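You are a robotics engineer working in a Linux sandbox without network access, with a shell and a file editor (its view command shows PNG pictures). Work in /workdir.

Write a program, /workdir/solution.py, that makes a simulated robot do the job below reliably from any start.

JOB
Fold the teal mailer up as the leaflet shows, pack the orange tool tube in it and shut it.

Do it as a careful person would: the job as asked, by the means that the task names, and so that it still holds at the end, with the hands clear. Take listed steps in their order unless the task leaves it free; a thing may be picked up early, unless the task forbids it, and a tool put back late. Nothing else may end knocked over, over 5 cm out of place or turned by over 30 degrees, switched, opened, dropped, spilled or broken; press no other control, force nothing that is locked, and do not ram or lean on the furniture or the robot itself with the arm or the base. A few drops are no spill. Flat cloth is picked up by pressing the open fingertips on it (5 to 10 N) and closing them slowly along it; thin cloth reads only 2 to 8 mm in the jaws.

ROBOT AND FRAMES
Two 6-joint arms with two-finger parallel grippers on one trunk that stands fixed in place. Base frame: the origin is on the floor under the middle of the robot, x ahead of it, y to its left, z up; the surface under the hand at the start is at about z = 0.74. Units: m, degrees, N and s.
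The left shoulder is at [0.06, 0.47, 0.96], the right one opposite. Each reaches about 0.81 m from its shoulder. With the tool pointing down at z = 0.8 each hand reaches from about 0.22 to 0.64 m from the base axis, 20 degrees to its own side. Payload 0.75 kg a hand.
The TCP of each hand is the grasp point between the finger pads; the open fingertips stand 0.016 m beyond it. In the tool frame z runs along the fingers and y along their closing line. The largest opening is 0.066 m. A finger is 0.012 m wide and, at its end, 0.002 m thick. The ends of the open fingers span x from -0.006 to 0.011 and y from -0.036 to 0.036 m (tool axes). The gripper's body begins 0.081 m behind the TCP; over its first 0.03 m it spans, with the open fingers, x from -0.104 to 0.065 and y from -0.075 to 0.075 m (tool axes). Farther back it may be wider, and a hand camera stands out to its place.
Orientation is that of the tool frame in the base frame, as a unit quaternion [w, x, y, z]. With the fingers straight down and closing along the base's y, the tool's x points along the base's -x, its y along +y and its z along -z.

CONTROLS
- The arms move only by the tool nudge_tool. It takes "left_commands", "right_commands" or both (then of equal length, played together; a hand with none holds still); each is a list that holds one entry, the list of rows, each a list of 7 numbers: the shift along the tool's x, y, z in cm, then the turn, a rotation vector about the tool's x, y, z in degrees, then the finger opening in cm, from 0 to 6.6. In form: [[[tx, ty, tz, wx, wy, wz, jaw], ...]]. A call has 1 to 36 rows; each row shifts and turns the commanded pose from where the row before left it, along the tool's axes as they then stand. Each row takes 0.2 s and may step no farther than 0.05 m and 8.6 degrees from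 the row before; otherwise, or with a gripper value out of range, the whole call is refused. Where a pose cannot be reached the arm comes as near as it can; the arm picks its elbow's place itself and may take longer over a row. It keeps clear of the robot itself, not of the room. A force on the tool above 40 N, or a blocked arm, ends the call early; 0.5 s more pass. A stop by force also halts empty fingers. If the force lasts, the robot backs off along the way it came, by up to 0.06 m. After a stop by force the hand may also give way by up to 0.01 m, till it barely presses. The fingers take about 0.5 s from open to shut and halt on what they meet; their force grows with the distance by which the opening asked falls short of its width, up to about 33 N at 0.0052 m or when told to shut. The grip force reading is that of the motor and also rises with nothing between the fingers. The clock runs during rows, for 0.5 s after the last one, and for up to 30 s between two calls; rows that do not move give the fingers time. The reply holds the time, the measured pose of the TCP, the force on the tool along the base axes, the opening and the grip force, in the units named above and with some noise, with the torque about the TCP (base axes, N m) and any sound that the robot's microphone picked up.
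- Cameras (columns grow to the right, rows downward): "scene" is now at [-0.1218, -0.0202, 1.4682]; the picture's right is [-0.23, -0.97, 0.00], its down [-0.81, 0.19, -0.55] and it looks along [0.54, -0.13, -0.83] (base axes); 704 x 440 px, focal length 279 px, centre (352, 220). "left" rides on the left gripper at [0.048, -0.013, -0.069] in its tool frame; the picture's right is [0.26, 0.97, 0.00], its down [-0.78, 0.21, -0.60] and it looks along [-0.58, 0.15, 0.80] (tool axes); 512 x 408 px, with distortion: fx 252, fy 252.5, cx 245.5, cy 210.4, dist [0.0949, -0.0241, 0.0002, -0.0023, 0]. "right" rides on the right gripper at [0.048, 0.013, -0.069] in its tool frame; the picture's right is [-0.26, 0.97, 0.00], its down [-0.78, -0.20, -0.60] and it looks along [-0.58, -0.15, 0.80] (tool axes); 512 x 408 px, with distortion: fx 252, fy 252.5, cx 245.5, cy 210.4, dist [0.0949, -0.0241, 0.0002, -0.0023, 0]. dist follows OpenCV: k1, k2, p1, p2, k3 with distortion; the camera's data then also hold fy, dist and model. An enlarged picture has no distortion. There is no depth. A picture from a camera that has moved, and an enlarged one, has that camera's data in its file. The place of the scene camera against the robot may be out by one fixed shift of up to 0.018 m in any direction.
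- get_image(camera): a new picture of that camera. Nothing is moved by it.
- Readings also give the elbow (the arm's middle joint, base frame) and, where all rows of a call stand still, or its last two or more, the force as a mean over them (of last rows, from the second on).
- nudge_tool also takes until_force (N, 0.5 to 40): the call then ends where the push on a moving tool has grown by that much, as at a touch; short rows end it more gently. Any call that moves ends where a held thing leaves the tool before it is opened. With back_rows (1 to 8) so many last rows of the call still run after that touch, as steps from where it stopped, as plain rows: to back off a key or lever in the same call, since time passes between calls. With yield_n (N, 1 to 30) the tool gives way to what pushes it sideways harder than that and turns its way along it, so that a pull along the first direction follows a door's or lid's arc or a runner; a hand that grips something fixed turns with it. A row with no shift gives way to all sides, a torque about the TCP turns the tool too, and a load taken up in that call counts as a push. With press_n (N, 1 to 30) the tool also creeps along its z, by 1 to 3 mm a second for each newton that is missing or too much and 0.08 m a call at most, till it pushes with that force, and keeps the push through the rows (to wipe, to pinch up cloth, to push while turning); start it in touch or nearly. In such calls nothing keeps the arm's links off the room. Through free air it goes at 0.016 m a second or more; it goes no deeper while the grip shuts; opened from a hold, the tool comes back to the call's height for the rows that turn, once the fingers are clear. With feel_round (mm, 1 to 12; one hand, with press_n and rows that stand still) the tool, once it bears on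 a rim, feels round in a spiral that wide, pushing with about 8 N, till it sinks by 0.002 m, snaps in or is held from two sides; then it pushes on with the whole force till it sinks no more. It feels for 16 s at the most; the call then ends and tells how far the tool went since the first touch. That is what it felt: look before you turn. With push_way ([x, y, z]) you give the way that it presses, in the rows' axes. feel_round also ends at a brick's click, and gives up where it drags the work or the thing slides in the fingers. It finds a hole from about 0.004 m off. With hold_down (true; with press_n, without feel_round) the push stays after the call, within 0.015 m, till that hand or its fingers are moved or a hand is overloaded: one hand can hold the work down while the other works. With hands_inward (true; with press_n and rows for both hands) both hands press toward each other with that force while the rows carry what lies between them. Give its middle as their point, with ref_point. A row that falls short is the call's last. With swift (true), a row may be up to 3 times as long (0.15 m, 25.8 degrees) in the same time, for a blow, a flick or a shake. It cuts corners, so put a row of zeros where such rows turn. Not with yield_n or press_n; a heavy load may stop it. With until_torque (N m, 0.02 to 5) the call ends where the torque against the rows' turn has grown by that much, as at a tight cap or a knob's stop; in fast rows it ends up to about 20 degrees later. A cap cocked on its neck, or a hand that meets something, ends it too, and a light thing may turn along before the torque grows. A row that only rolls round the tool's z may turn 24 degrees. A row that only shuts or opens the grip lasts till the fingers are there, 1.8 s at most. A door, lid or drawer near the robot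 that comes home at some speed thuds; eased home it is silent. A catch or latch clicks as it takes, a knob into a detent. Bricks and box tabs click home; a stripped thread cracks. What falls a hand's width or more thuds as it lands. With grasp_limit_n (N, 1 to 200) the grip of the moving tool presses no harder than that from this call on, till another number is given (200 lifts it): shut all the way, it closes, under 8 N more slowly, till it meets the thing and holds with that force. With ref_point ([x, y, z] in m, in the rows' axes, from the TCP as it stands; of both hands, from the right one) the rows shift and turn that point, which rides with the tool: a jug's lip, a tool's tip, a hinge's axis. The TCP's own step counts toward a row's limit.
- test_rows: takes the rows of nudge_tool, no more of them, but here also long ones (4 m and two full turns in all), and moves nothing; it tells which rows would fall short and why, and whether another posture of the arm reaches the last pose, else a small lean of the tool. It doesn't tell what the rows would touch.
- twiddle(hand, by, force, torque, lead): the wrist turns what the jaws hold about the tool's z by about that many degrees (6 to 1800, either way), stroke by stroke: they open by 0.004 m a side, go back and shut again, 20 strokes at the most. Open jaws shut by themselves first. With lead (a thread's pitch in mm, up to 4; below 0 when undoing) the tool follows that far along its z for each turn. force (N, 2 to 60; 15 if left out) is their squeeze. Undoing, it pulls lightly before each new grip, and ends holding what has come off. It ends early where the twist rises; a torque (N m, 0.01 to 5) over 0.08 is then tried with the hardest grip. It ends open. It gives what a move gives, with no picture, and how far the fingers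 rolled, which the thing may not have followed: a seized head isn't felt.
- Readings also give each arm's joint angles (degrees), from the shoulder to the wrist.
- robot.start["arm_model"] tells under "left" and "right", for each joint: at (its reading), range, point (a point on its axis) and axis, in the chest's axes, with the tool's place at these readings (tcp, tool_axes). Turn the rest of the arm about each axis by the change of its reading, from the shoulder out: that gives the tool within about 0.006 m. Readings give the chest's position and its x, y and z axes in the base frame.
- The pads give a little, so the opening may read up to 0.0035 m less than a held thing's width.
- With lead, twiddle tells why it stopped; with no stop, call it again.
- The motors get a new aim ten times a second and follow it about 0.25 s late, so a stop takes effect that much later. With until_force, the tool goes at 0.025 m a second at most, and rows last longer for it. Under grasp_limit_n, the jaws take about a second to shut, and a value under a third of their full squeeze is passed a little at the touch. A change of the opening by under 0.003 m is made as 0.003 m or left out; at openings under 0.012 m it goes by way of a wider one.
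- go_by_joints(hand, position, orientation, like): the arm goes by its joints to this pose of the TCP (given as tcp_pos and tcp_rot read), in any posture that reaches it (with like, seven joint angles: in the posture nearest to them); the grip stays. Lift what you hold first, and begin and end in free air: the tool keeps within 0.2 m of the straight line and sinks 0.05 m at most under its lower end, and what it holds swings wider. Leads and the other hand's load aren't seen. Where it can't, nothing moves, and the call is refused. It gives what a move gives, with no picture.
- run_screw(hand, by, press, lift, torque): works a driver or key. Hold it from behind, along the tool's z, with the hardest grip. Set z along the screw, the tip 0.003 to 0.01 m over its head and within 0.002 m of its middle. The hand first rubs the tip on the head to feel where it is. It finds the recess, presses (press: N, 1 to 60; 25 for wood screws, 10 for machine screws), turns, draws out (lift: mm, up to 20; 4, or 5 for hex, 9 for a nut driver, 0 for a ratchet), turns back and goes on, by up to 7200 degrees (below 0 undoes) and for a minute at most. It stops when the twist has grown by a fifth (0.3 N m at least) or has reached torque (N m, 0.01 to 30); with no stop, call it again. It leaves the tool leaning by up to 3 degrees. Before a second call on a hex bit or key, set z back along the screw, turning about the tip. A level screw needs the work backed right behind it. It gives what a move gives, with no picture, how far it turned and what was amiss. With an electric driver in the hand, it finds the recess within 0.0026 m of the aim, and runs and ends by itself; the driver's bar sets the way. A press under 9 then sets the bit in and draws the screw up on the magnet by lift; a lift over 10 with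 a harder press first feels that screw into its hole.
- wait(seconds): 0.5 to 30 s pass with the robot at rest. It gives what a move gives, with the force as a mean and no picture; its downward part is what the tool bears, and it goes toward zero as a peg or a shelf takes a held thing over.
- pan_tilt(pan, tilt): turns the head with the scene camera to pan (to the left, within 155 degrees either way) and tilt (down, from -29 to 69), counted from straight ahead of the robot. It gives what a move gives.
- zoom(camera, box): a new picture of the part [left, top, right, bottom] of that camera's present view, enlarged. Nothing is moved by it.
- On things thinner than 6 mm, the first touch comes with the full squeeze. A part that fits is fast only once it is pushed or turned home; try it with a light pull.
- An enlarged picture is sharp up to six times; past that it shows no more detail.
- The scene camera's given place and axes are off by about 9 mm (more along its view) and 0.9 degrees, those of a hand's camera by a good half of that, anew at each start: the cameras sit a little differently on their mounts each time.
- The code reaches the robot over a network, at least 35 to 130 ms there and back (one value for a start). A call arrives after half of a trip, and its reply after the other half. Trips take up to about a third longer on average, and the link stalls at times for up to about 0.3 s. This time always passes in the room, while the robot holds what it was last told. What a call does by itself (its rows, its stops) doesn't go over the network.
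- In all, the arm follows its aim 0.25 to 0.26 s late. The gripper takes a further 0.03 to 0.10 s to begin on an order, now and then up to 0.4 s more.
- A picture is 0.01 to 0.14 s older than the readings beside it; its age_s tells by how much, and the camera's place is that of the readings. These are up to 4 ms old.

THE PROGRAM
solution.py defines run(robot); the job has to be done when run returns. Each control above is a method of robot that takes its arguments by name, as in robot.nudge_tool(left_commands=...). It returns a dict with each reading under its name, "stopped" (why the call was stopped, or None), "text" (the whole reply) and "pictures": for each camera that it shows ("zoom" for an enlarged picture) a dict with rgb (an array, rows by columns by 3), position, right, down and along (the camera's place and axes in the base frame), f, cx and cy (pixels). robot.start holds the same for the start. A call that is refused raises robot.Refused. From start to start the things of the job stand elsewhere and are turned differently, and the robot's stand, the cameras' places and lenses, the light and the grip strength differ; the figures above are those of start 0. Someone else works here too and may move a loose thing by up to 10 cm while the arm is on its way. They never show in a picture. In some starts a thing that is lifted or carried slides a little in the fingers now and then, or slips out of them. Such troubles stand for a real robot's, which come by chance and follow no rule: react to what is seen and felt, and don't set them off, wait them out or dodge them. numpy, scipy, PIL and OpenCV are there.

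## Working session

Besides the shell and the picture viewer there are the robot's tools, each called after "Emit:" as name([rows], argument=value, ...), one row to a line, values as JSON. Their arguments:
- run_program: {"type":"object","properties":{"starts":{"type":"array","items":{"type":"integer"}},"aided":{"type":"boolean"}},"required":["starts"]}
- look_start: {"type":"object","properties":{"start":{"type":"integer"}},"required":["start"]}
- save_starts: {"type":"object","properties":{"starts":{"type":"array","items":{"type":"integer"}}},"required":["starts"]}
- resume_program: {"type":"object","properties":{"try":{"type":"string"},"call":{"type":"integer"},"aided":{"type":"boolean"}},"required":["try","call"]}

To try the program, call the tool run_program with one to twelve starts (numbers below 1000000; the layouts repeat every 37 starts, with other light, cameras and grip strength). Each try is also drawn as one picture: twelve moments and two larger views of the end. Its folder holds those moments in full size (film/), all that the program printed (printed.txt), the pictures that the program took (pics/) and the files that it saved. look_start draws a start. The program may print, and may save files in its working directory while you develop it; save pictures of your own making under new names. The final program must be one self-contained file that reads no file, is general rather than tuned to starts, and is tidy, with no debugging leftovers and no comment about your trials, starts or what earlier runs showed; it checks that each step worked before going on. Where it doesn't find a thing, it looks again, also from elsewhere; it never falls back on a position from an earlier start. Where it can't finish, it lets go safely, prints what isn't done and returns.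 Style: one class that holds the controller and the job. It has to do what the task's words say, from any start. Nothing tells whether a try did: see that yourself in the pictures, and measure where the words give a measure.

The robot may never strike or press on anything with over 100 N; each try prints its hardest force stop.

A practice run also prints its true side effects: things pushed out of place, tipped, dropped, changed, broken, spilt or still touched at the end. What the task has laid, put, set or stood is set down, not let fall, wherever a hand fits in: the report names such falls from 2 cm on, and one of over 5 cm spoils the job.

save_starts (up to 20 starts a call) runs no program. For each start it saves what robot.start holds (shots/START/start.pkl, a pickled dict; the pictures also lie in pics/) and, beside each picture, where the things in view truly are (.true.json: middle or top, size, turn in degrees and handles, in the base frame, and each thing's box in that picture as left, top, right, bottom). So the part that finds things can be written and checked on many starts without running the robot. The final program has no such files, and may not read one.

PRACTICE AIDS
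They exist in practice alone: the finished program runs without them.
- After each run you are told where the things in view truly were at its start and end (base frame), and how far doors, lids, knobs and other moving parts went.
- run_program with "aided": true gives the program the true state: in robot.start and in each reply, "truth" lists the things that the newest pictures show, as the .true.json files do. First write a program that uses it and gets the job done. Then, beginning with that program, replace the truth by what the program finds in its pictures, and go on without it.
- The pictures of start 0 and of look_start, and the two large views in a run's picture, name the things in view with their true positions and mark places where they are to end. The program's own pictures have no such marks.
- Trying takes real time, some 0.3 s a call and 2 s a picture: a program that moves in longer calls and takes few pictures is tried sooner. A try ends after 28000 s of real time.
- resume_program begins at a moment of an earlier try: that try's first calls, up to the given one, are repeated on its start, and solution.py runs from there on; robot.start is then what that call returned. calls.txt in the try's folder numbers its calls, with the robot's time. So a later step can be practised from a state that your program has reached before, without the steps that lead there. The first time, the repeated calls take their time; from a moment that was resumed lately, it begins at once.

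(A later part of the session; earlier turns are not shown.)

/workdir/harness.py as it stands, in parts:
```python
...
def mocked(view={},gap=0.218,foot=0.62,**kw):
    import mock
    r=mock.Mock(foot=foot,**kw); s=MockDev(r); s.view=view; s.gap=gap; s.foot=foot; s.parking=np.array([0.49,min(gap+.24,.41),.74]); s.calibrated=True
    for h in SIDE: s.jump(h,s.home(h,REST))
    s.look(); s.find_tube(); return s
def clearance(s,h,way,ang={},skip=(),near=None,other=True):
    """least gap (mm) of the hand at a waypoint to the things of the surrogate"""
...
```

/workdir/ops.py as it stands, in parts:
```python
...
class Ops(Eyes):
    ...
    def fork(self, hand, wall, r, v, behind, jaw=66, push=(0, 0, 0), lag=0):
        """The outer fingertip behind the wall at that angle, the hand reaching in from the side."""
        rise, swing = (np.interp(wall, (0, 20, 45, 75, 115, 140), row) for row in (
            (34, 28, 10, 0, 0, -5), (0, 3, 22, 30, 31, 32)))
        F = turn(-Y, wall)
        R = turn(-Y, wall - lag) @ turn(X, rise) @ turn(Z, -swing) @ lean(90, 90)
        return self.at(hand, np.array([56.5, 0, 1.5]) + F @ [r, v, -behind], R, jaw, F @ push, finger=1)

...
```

View /workdir/m.png

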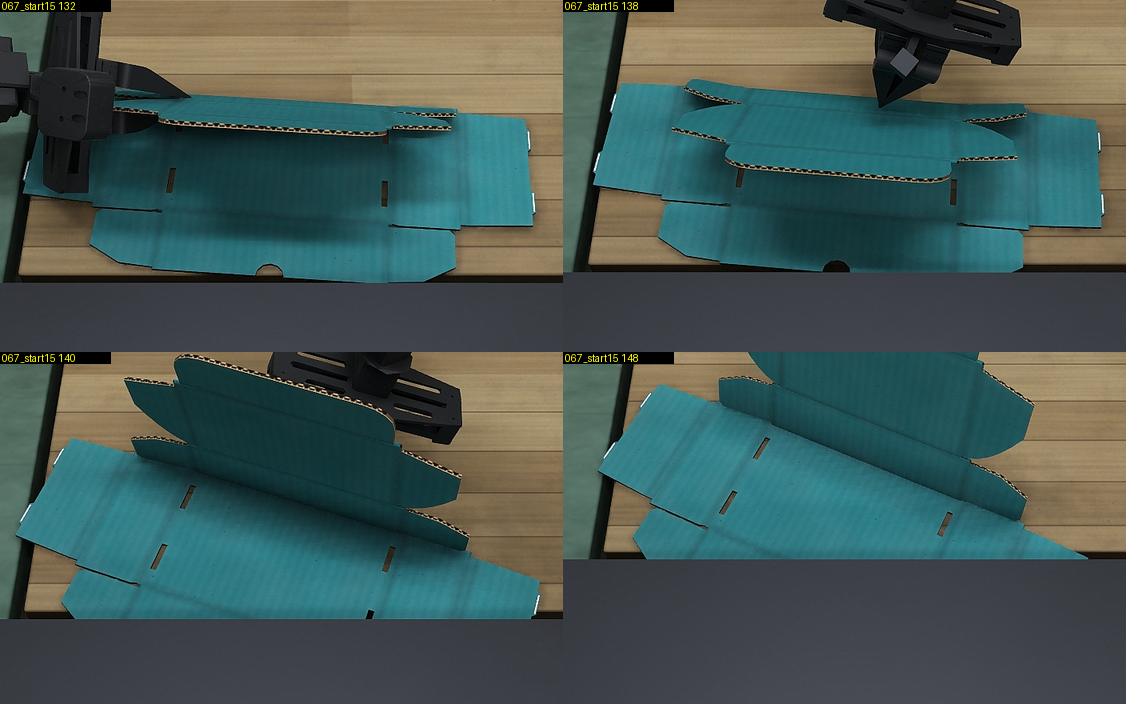

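```bash
cd /workdir
cat > t26.py <<'E'
from harness import *
s=mocked(x=0.34,y=0)
for end,wall in((1,'back wall'),(-1,'front wall')):
  s.end=end
  for a,r,v,b,j,lag in((135,43,77,1.5,0,6.5),(141,43,77,1.5,0,13),(144,43,77,1.5,0,16),(141,43,77,8,16,13),(143,60,110,8,16,15),(143,85,155,8,16,15),(143,85,155,8,16,20)):
    w=s.fork('left',a,r,v,b,j,lag=lag); print(wall,a,r,lag,clearance(s,'left',w,{wall:a if r<50 else 148,'back wall' if end<0 else 'x':85},skip=(wall,'left back ear','left front ear','left lid wing','lid'),near=-UPRIGHT,other=False)[:2])
E
OMP_NUM_THREADS=1 python3 t26.py; for d in runs/06[5-7]*; do echo -n "$(basename $d | cut -c1-3,10-): "; awk '/STEP raise the front/{f=1} /STEP slide/{f=0} f&&/ tipped/{t=1} f&&t&&/ look /{printf "%s ",$4} f&&/pressed/{m=match($0,/fw=[0-9]+/); printf "[F%d s%d %s] ",$4,$5,substr($0,m+3,3)}' $d/log.txt | cut -c1-150; done
```

```text
back wall 135 43 6.5 (10, 'rail|left inner wall')
back wall 141 43 13 (8, 'rail|left inner wall')
back wall 144 43 16 (7, 'rail|left inner wall')
back wall 141 43 13 (8, 'rail|left inner wall')
back wall 143 60 15 (21, 'rail|table')
back wall 143 85 15 (23, 'rail|deck')
back wall 143 85 20 (26, 'rail|deck')
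front wall 135 43 6.5 (-9, 'd405|left lid wing')
front wall 141 43 13 (-10, 'd405|left lid wing')
front wall 144 43 16 (-10, 'd405|left lid wing')
front wall 141 43 13 (-9, 'd405|left lid wing')
front wall 143 60 15 (21, 'rail|table')
front wall 143 85 15 (36, 'rail|table')
front wall 143 85 20 (40, '')
0650: 427 430 447 [F8 s7 144] 447 [F12 s4 146] 447 [F16 s4 146] 447 [F20 s2 148] 447 [F22 s2 148] 447 [F24 s0 149] 447 [F24 s0 150] 447 [F24 s0 150] 447 [F2
06510: 429 433 448 [F8 s10 142] 448 [F12 s9 143] 448 [F17 s7 145] 448 [F21 s5 146] 448 [F26 s4 148] 448 [F27 s3 149] 448 [F27 s2 149] 448 [F27 s1 150] 448 [F
06516: 427 428 439 [F8 s6 145] 439 [F12 s4 147] 439 [F16 s1 149] 439 [F17 s0 150] 439 [F18 s0 151] 439 [F17 s-1 152] 439 [F16 s-2 152] 452 452 
0655: 427 427 441 [F8 s9 143] 441 [F12 s7 144] 441 [F17 s5 146] 441 [F21 s4 148] 441 [F25 s2 149] 441 [F27 s1 150] 441 [F27 s0 151] 441 [F27 s-1 152] 441 [F
06610: 06611: 429 428 443 [F8 s6 144] 443 [F12 s4 146] 443 [F16 s2 147] 443 [F19 s1 148] 443 [F21 s1 149] 443 [F22 s0 149] 443 [F22 s0 150] 443 [F22 s0 150] 460 460
0665: 432 431 437 [F8 s3 147] 437 [F11 s1 149] 438 [F12 s1 150] 438 [F13 s0 151] 438 [F14 s-1 152] 438 [F13 s-2 153] 450 450 
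0668: 430 431 445 [F8 s7 143] 445 [F12 s6 144] 445 [F17 s4 146] 445 [F21 s2 147] 445 [F23 s1 148] 445 [F25 s0 149] 445 [F25 s0 150] 445 [F25 s0 150] 445 [F2
06710: 435 439 454 [F8 s9 143] 454 [F12 s7 144] 454 [F17 s6 146] 454 [F21 s3 148] 454 [F24 s2 149] 454 [F26 s1 150] 454 [F27 s0 151] 454 [F26 s-1 152] 454 [F
06714: 428 437 458 [F8 s13 138] 458 [F12 s10 140] 458 [F17 s8 142] 458 [F21 s5 144] 458 [F26 s4 145] 458 [F27 s3 146] 458 [F27 s1 147] 458 [F27 s0 147] 458 [
06715: 06717: 426 429 444 [F8 s7 144] 444 [F12 s5 146] 444 [F17 s3 147] 444 [F20 s2 148] 444 [F22 s1 149] 444 [F23 s0 150] 444 [F23 s-1 151] 444 [F22 s-1 151] 460 4
```

```bash
cd /workdir && wc -l ctl.py see.py ops.py job.py && cat ops.py
```

```text
  311 ctl.py
  490 see.py
  553 ops.py
  112 job.py
 1466 total
from see import *

ENDS = {'back': 1, 'front': -1}
FLOOR_HOLD = (-12, 30, 3), (125, 22, 75)      # place and lean of a hand in the box that leaves the far side to the other one


class Ops(Eyes):
    # --------------------------------------------------- holding and sliding

    def approach(self, ways, **options):
        """Bring hands near the mailer, and make sure that it is still where it was."""
        self.reach(ways, **options)
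        self.check_place(8, 4)

    def check_place(self, mm, degrees):
        origin, axes = self.origin, self.axes
        self.look()
        if 1000 * np.linalg.norm(self.origin - origin) > mm or abs(heading_of(axes.T @ self.axes)) > degrees:
            raise RuntimeError('the mailer has been moved')

    def slant(self):
        """How far to the front a hand goes for each mm up, so as to pass a standing lid that leans over the box."""
        return 0.3 * (self.angles['back wall'] > 60)

    def hold_down(self, spots, force):
        """Set closed fingertips on the card and press from the height at which they touch it; gives those heights."""
        def way(hand, up, push=0):
            spot, R = spots[hand]
            return self.at(hand, spot + up * Z - self.end * self.slant() * max(up - 6, 0) * X, R, 0, -push * Z)

        self.approach({h: [way(h, 87), way(h, 60)] for h in spots})
        self.move({h: [way(h, 11)] for h in spots}, 100, 1)
        self.move({h: [way(h, 5.5 * abs(spots[h][1][2, 0]), 7)] for h in spots}, 30, 2)
        heights = {h: np.clip(self.where(h)[2] - spots[h][0][2] - 1, -3, 4) for h in spots}
        self.move({h: [way(h, heights[h], force)] for h in spots}, hold=1)
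        return heights

    def hold(self, hand, spot, leaning, force=15):
        self.hold_down({hand: (spot, lean(*leaning))}, force)
        self.holder = hand
        self.look()

    def let_go(self, *hands):
        self.move({h: [self.rise(h, 1), self.rise(h, 10)] for h in hands}, 40)
        self.holder = None
        self.leave(*hands, way=Z - self.slant() * self.axes[:, 0])

    def back_off(self):
        """Open the jaws a little and draw each hand back along its fingers, then home; the one that holds goes last."""
        for hand, attempt in product(sorted(SIDE, key=lambda h: h == self.holder), range(5)):
            self.relax(hand)
            tip, R, q = self.goal[hand]
            if np.linalg.norm(tip - self.home(hand, q)[0]) < 0.04:
                continue
            jaw = min(self.width(hand) + 16, 66) if self.width(hand) > self.jaw[hand] + 1 else self.jaw[hand]
            ways = {hand: [(tip + 0.002 * Z, R, jaw, 0 * Z), (tip + 0.01 * Z - 0.06 * R[:, 2], R, jaw, 0 * Z)]}
            if self.holder == OTHER[hand]:
                ways[self.holder] = [(*self.stay(self.holder)[:3], -8 * Z)]
            try:
                if attempt == 0 and self.jaw[hand] == 0 and self.width(hand) > 22:      # the tube is set down first
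                    self.move({hand: [(np.r_[tip[:2], TABLE + 0.014], R, 0, 0 * Z)]}, 40, until_force=20)
                elif attempt < 4:
                    self.move(ways, 50, grasp_limit_n=200)
                    self.leave(hand, up=60)
                else:
                    self.jump(hand, self.home(hand, REST))
            except (RuntimeError, self.robot.Refused) as trouble:
                print(f'While backing off: {trouble}')
        self.holder = None

    def slide(self, x, y):
        """Drag the mailer square to the robot at this place, with a hand on each side."""
        start, heading = self.origin, heading_of(self.axes)
        early = np.sign(start[0] - x)      # turn it where it is farthest from the leaflet
        poses = [(start + (k + early * k * (1 - k)) * ([x, y, TABLE] - start), turn(Z, (1 - k) * heading))
                 for k in np.linspace(0, 1, 7)]
        spots = {}
        for hand in SIDE:
            leanings = (90, 20, 90), (110, 32, 90), (90, 8, 90), (130, 40, 110), (55, 30, 90)
            if self.rolled(hand):
                places, leanings = [(-15, 90, 57)], ((105, 25, 90), *leanings)
            elif self.angles[hand + ' outer'] > 15:
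                places, leanings = [FLOOR_HOLD[0]], [FLOOR_HOLD[1]]
            elif self.angles['back wall'] > 15:
                places = [(0, 170, 3), (35, 170, 3), (-35, 170, 3)]
            else:
                places = [(0, 115, 3), (40, 115, 3), (-40, 115, 3), (80, 115, 3), (170, 100, 3), (170, 60, 3)]
            for place, leaning in product(places, leanings):
                way = [self.at(hand, place, lean(*leaning), 0, -7 * Z, pose=pose) for pose in poses]
                if min(tip[0] - 0.1 * R[0, 2] for tip, R, *_ in way) > 0.283 and self.within_reach(hand, way):
                    spots[hand] = place, lean(*leaning)
                    break
            else:
                raise RuntimeError(f'the {hand} hand finds no hold on the mailer')
        heights = self.hold_down(spots, 8)
        press = lambda h, pose: self.at(h, spots[h][0] + heights[h] * Z, spots[h][1], 0, -8 * Z, pose=pose)
        self.move({h: [press(h, pose) for pose in poses[1:]] for h in SIDE}, 50, 2)
        self.origin, self.axes = poses[-1]
        lead = np.zeros(3)      # the arms are soft, so they have to aim beyond the place
        for _ in range(4):
            self.look()
            miss = self.misplaced(x, y)
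            if (np.abs(miss) < [3, 2.5, 1]).all():
                break
            lead = np.clip(lead - miss, -16, 16)
            pose = poses[-1][0] + [*lead[:2] / 1000, 0], turn(Z, lead[2])
            self.move({h: [press(h, pose)] for h in SIDE}, 30, 2)
        self.move({h: [(np.r_[self.true_tip(h)[0][:2], self.goal[h][0][2]], *self.stay(h)[1:])] for h in SIDE})
        self.let_go(*SIDE)

    def misplaced(self, x, y):
        return np.r_[1000 * (self.origin[:2] - [x, y]), heading_of(self.axes)]
< truncated lines 169-354 >
...3), self.astride(5, 11), 30)]}, 60)
        else:
            self.tabs[hand] = 0
            if self.angles[hand + ' outer'] < 25:
                self.raise_side(hand)
            else:
                self.reach({hand: [self.roller(hand, 25, 16, 0, (0, 0), s=75, tilt=60, jaw=50)]}, near=-UPRIGHT)
            self.roll_side(hand)
        self.latch_side(hand)
        self.tabs[hand] += self.clicks - clicks
        self.let_go(OTHER[hand])

    def raise_side(self, hand):
        """Pry the flap's end up, reach under it and stand the outer wall up."""
        flat = lambda v, z: self.at(hand, (-10, v, z), self.astride(57, 0), 66, finger=-1)

        def way(a, tilt, gap=0, r=42):
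            p = np.array([-10, 93.5, 1.5]) + turn(X, a) @ [0, r, -2.5 - gap]
            return self.at(hand, p, self.astride(tilt, 0), 66, finger=-1)

        self.pry(hand, (0, 150), 56.5, 55, self.astride(15, 0), -UPRIGHT)
        self.move({hand: [flat(235, 40)]}, 80)
        self.look(hand)
        if self.angles[hand + ' top'] + self.angles[hand + ' inner'] + 2 * self.angles[hand + ' outer'] < 5:
            raise RuntimeError(f'the {hand} flap did not come up')
        self.move({hand: [flat(222, 6)]}, 80)
        self.move({hand: [flat(205, 3), flat(190, 4), flat(170, 10), flat(150, 14), flat(135, 14)]}, 40, 1)
        self.note('under', *self.where(hand, -1), shot=1)
        self.move({hand: [way(45, 50), way(65, 44), way(84, 36)]}, 40, 5)
        self.note('up', *self.where(hand, -1), shot=1)
        self.move({hand: [way(60, 40), way(40, 44), way(40, 44, 6), way(40, 50, 18, 125)]}, 80)
        self.note('free', shot=1)

    def roll_side(self, hand):
        """Roll the flap over the ears and down inside them."""
        way = lambda *a, **k: self.roller(hand, *a, **k)
        self.move({hand: [way(25, 16, 0, (0, 0), s=75, tilt=60, jaw=50), way(31, 16, 0, (0, 0), s=40, tilt=64, jaw=50)]}, 80)
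        for a in ((58, 28, 0, (-2, 0)), (74, 48, 0, (-3, -1))):
            self.move({hand: [way(*a, s=40, tilt=64, jaw=52)]}, 40, 1, 20)
            self.note('roll', *a[:2], *self.where(hand, 1), shot=a[0] > 60)
        for a in ((85, 75, 44, (-5, -2)), (87, 110, 38, (-5, -4)), (87, 140, 25, (-5, -4)), (88, 158, 17, (-4, -1))):
            self.move({hand: [way(*a)]}, 30, 1, 20)
            self.note('roll', *a[:2], *self.where(hand, 1), shot=1)
            if self.miss(hand) > 13:
                raise RuntimeError(f'the {hand} flap has caught on the ears')

    def latch_side(self, hand):
        """Pinch the doubled wall, so that its tabs stand over their slots, then press its top till they click in."""
        def way(z, push=0, jaw=0, u=-26, v=90, tilt=5):
            return self.at(hand, (u, v, z), self.astride(tilt, 11), jaw, push * Z)

        for enough in (9.3, 9.3, 9.8, 10.3, 10.3):
            self.move({hand: [way(20, 1)]}, 30, 3, grasp_limit_n=200)
            width = self.width(hand)
            self.note('pinch', *self.where(hand), width, shot=1)
            if width < enough:
                break
            v = 96 - width / 2      # the tabs rub on the floor; leaning the jaws outward lifts the inner wall off it
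            self.move({hand: [way(21, 1, v=v, tilt=np.clip(width + 1, 13, 19))]}, 30, 2, 20)
            self.note('lean', *self.where(hand), self.width(hand), shot=1)
            self.move({hand: [way(21, 1, v=v)]}, 30, 1, 20, grasp_limit_n=8)
        self.move({hand: [way(18, -6), way(15, -17)]}, 20, 3, grasp_limit_n=10)
        self.note('shear', *self.where(hand), self.width(hand), shot=1)
        self.move({hand: [way(15, -6), way(15, 0, 26)]}, hold=1, grasp_limit_n=200)
        top = lambda z, push=0: way(z, push, 0, -15, 87.5, 8)
        self.move({hand: [way(70, 0, 26), top(68)]}, 80, 1)
        self.note('open', shot=1)
        self.move({hand: [top(57, -4), top(56, -18)]}, 30, 4)
        self.note('seated', *self.where(hand), shot=1)
        self.move({hand: [top(57), top(75)]}, 50)
        self.leave(hand, up=30)

    # ------------------------------------------------------------ the tube

    def take_tube(self, hand, R):
        """Grip the tube across its middle."""
        place = self.tube[0]
        way = lambda back, jaw: (place + 0.011 * Z - back / 1000 * R[:, 2], R, jaw, 0 * Z)
        self.reach({hand: [way(110, 56), way(60, 56)]})
        seen = self.spot_tube(place)
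        if seen and np.linalg.norm(seen[0] - place) > 0.012:
            raise RuntimeError('the tube has been moved')
        self.move({hand: [way(0, 56)]}, 60, 1)
        self.move({hand: [way(0, 0)]}, hold=4)
        self.note('took', self.width(hand), shot=1)

    def carry(self, hand, way, speed=100):
        for point in way:
            if self.width(hand) < 20:
                raise RuntimeError('the tube is not in the jaws')
            self.move({hand: [point]}, speed, 1)

    def park_tube(self):
        """Carry the tube, just above the bench, out of the blank's way; the right hand passes it on if need be."""
        (place, axes), heading = self.tube, heading_of(self.tube[1])
        leanings = sorted(product(range(0, 56, 5), (0, 8, -8, 15, -15)), key=lambda a: a[0] + 2 * abs(a[1]))
        for hand, goal in (('left', self.parking), ('right', np.array([0.38, 0.02, TABLE]))):
            for (pitch, side), azimuth, swing in product(leanings, (heading, heading + 180), (30, 0, 60, -30)):
                R = turn(axes[:, 0], side) @ lean(azimuth, pitch, azimuth + 180 * (pitch > 20))
                point = lambda p, z, share=0: (p + z / 1000 * Z, turn(Z, share * swing * SIDE[hand]) @ R, 0, 0 * Z)
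                way = [point(place, 36), point(np.minimum(place, [0.45, 1, 1]), 36), point(goal, 36, 1), point(goal, 18, 1)]
                if cos(azimuth) < 0.3 and self.within_reach(hand, [point(place - 0.11 * R[:, 2], 11), point(place, 11), *way]):
                    self.take_tube(hand, R)
                    self.carry(hand, way)
                    self.carry(hand, [point(goal, 10, 1)], 30)
                    self.tube = goal, axes
                    tip, R, _ = self.goal[hand]
                    self.move({hand: [(tip, R, 45, 0 * Z), (tip, R, 45, 0 * Z), (tip - 0.04 * R[:, 2], R, 45, 0 * Z)]}, 80)
                    return self.leave(hand, up=40)
        raise RuntimeError('the tube is out of reach')

    def in_box(self, u, v, z, jaw=0):
        return self.at('left', (u, v, z), lean(170, 12, -90), jaw)

    def pack_tube(self):
        """Bring the tube over the box, and see how it sits in the jaws before it goes in."""
        R = lean(0, 0, (heading_of(self.tube[1]) + 155) % 180 - 155)
        self.take_tube('left', R)
        self.carry('left', [self.rise('left', 15), self.in_box(-30, 290, 40), self.in_box(-35, 230, 90), self.in_box(-25, 0, 90)])
        tip, turned = self.true_tip('left')
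        self.tube = self.tube[0], turned @ R.T @ self.tube[1]
        seen = self.spot_tube(np.array([*tip[:2], TABLE]), 1000 * (tip[2] - TABLE) - 11, self.tube[1])
        self.look()
        v = np.clip(1000 * (tip - seen[0]) @ self.axes[:, 1], -40, 40) if seen else 0
        self.note('offset', v)
        self.carry('left', [self.in_box(-20, v, 80), self.in_box(-9, v, 35)], 60)
        self.lay_tube(v)

    def centre_tube(self):
        """Shift the tube to the middle of the box, where the lid's wings pass its ends."""
        u, v, _ = 1000 * (self.tube[0] - self.origin) @ self.axes
        self.approach({'left': [self.in_box(-40, 170, 130, 38), self.in_box(-30, v, 100, 38)]})
        self.move({'left': [self.in_box(u - 3, v, 65, 38), self.in_box(u, v, 17, 38)]}, 50, 1)
        self.move({'left': [self.in_box(u, v, 17)]}, hold=3)
        self.carry('left', [self.in_box(u, v, 23), self.in_box(-9, 0, 23)], 30)
        self.lay_tube(0, 17)

    def lay_tube(self, v, z=14):
        self.carry('left', [self.in_box(-9, v, z)], 30)
        self.tube = self.origin, self.tube[1]
        self.note('down', *self.where('left'), shot=1)
        self.move({'left': [self.in_box(-9, v, z, 33)]}, hold=2)
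        self.move({'left': [self.in_box(-12, v, 65, 33), self.in_box(-30, 0, 100, 33), self.in_box(-40, 170, 130, 33)]}, 100)
        self.leave('left', up=10)

    # ------------------------------------------------------------- the lid

    def fold_wing(self, hand):
        """With the lid's top in the other hand, sweep the wing forward with one finger and pinch it to the lid."""
        holder, R = OTHER[hand], turn(-Y, 90) @ turn(Z, -15) @ lean(90, 90)
        top = lambda v, z, jaw, push=0, u=57: self.at(holder, (u, v, z), lean(90, 38, 90), jaw, -push * Z)
        way = lambda n, out, jaw, z=122, push=0: self.at(hand, (56.5 - n, 82.5 + out, z), R, jaw, -push * Y, -1)
        self.approach({holder: [top(140, 250, 50), top(20, 232, 50)]})
        self.move({holder: [top(-15, 167, 50)]}, 80)
        self.move({holder: [top(-15, 167, 0)]}, hold=3)
        self.move({holder: [top(-15, 167, 0, 4, 66), top(-15, 166, 0, 9, 70)]}, hold=1)
        if self.width(holder) < 1:
            raise RuntimeError('the lid is not in the jaws')
        self.holder = holder
        self.note('lid held', *self.where(holder), self.width(holder), shot=1)
        self.reach({hand: [way(-18, 120, 0, 160), way(-20, 70, 0, 135)]}, near=-UPRIGHT)
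        for n, out, jaw, push in ((-18, 34, 0, 0), (2, 34, 14, 0), (16, 28, 30, 2), (24, 17, 42, 3), (25, 4, 46, 4),
                                  (22, -10, 44, 5), (15, -20, 36, 5)):
            self.move({hand: [way(n, out, jaw, push=push)]}, 35, 1)
            self.note('wing', shot=n in (24, 15))
        self.move({hand: [way(-5, -24, 0, push=3)]}, hold=3)
        self.note('pinched', self.width(hand), shot=1)
        self.robot.wait(seconds=2)
        self.move({hand: [way(14, -22, 36), way(22, 10, 40, 124), way(20, 70, 40, 140)]}, 60)
        self.leave(hand, up=30)
        self.move({holder: [top(-15, 167, 0), top(-15, 167, 30), top(20, 232, 30), top(140, 250, 30)]}, 80)
        self.holder = None
        self.leave(holder, up=1)

    def shut_lid(self):
        self.hold('right', (-5, 90, 57), (95, 35, 90), 13)
        self.look('lid')
        lid = self.angles['lid']
        if lid < 15 and self.angles['tuck'] < 30:
            self.fold_tuck('left')
            self.tilt_lid('left')
        else:
            self.reach({'left': [self.at('left', (-10, v, 230), lean(90, 25, -90), 50) for v in (150, -10)]})
            if lid < 62:
                self.catch_lid('left', lid)
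        if lid < 62:
            self.lead_lid('left')
        self.press_lid('left')
        self.let_go('right')

    def fold_tuck(self, hand):
        """Bend the tuck flap forward in the jaws; it must stay springy, for its push on the front wall keeps the lid shut."""
        def way(tuck, tool, jaw, push=0, gap=0, r=33):
            p = 109.3 * Z + r * along(tuck) + (2 + gap) * along(tuck - 90)
            return self.at(hand, p + [56.5, 20, 54.7], turn(-Y, tool) @ lean(90, 19, -90), jaw, -push * p / np.linalg.norm(p), 1)

        self.reach({hand: [self.at(hand, (50, 150, 245), lean(90, 19, -90), 40), way(0, 0, 40, gap=18, r=68)]})
        self.move({hand: [way(0, 0, 40, gap=18)]}, 80)
        self.move({hand: [way(0, 0, 0, gap=-1)]}, hold=3)
        self.note('grip', self.width(hand), shot=1)
        if self.width(hand) < 1:
            raise RuntimeError('the tuck flap is not in the jaws')
        self.move({hand: [way(tuck, tool, 0, push) for tuck, tool, push in (
            (15, 20, 3), (40, 45, 8), (70, 65, 10), (90, 72, 12), (105, 76, 14))]}, 30, 8, 20)
        self.note('tuck', shot=1)
        self.move({hand: [way(55, 55, 0), way(50, 50, 24, gap=9), way(50, 50, 24, gap=9, r=70), way(15, 15, 0, r=70)]}, 50)
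        self.note('bent', shot=1)

    def on_lid(self, hand, p, tilt, jaw, push, finger):
        """A fingertip's corner at p from the lid's crease, the tool leaning so far to the front."""
        side = np.interp(tilt, (0, 22), (30, 8))
        return self.at(hand, p + [56.5, -10, 54.7] + 5.3 * sin(side) * along(tilt), turn(-Y, tilt) @ lean(90, side, -90), jaw, push, finger)

    def wedge(self, hand, lid, tuck, push=0, gap=0, spare=0, r=35):
        """One fingertip on the lid and the other on its tuck flap, at these crease angles."""
        tilt = np.clip(lid + tuck / 2 - 90, 0, 28)
        p = 109.3 * along(lid) + r * along(lid + tuck) + (1.5 + gap) * along(lid + tuck - 90)
        jaw = min((p @ along(lid + 90) + 1.5) / cos(lid - tilt) - 1.4 + spare, 66)
        return self.on_lid(hand, p + 0.8 * along(tilt + 90), tilt, jaw, -push * p / np.linalg.norm(p), -1)

    def tilt_lid(self, hand):
        """Get astride the upright lid's top, close its tuck flap and tip the two forward."""
        self.move({hand: [self.wedge(hand, 0, tuck, gap=6, spare=20, r=r) for tuck, r in ((21, 66), (28, 40))]}, 60)
        self.follow(hand, [self.wedge(hand, *a) for a in (
            (3, 50, 1, 0, 14, 40), (6, 66, 2, 0, 12, 40), (8, 84, 4, 0, 10, 38), (8, 100, 4, 0, 5),
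            (12, 108, 4), (22, 108, 4), (33, 108, 4), (44, 110, 4))], rounds=0)
        self.note('tilted', self.width(hand), shot=1)

    def catch_lid(self, hand, lid):
        """Push a half-shut lid to a known angle with one finger, then close its tuck flap with the other."""
        way = lambda a, up=0: self.on_lid(hand, 95 * along(a) + 2 * along(a - 90) + up * Z, 0, 56, 0 * Z, 1)
        arc = np.linspace(max(lid - 20, 0), 54, 4)
        self.move({hand: [way(arc[0], 45), *map(way, arc)]}, 50, 1)
        self.note('caught', shot=1)
        self.follow(hand, [self.wedge(hand, 54, tuck, 3, r=30) for tuck in (75, 90, 103)], rounds=0)
        self.note('closed', self.width(hand), shot=1)

    def lead_lid(self, hand):
        """Lead lid and tuck flap down together, till the flap's end is inside the front wall."""
        for lid, tuck, r in ((54, 113, 35), (61, 113, 35), (67, 111, 33), (71, 109, 30), (74, 106, 25)):
            way = self.wedge(hand, lid, tuck, 4, r=r)
            self.follow(hand, [way], rounds=1)
            self.note('shut', lid, tuck, self.width(hand) - way[2], shot=1)
            if self.miss(hand) > 12 or self.width(hand) > way[2] + 10:
                raise RuntimeError('the tuck flap has missed the box')

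    def press_lid(self, hand):
        """Lift the front finger off the tuck flap and over the front wall, while the other one pushes the lid home."""
        for a, r, tilt, jaw, force in ((75, 79, 12, 36, 2), (77, 84, 5, 50, 3), (84, 86, 4, 56, 4), (90, 86, 4, 56, 9)):
            way = self.on_lid(hand, r * along(a) + 2 * along(a - 90), tilt, jaw, force * along(a + 90), 1)
            self.move({hand: [way]}, 30, 1 if a < 90 else 10, trim=0.5)
            self.note('shut', a, shot=1)
            if self.true_tip(hand)[0][2] - way[0][2] > 0.014:
                raise RuntimeError('the lid is stuck')
        self.move({hand: [self.rise(hand, 1), self.rise(hand, 50)]}, 40)
        self.leave(hand)
```

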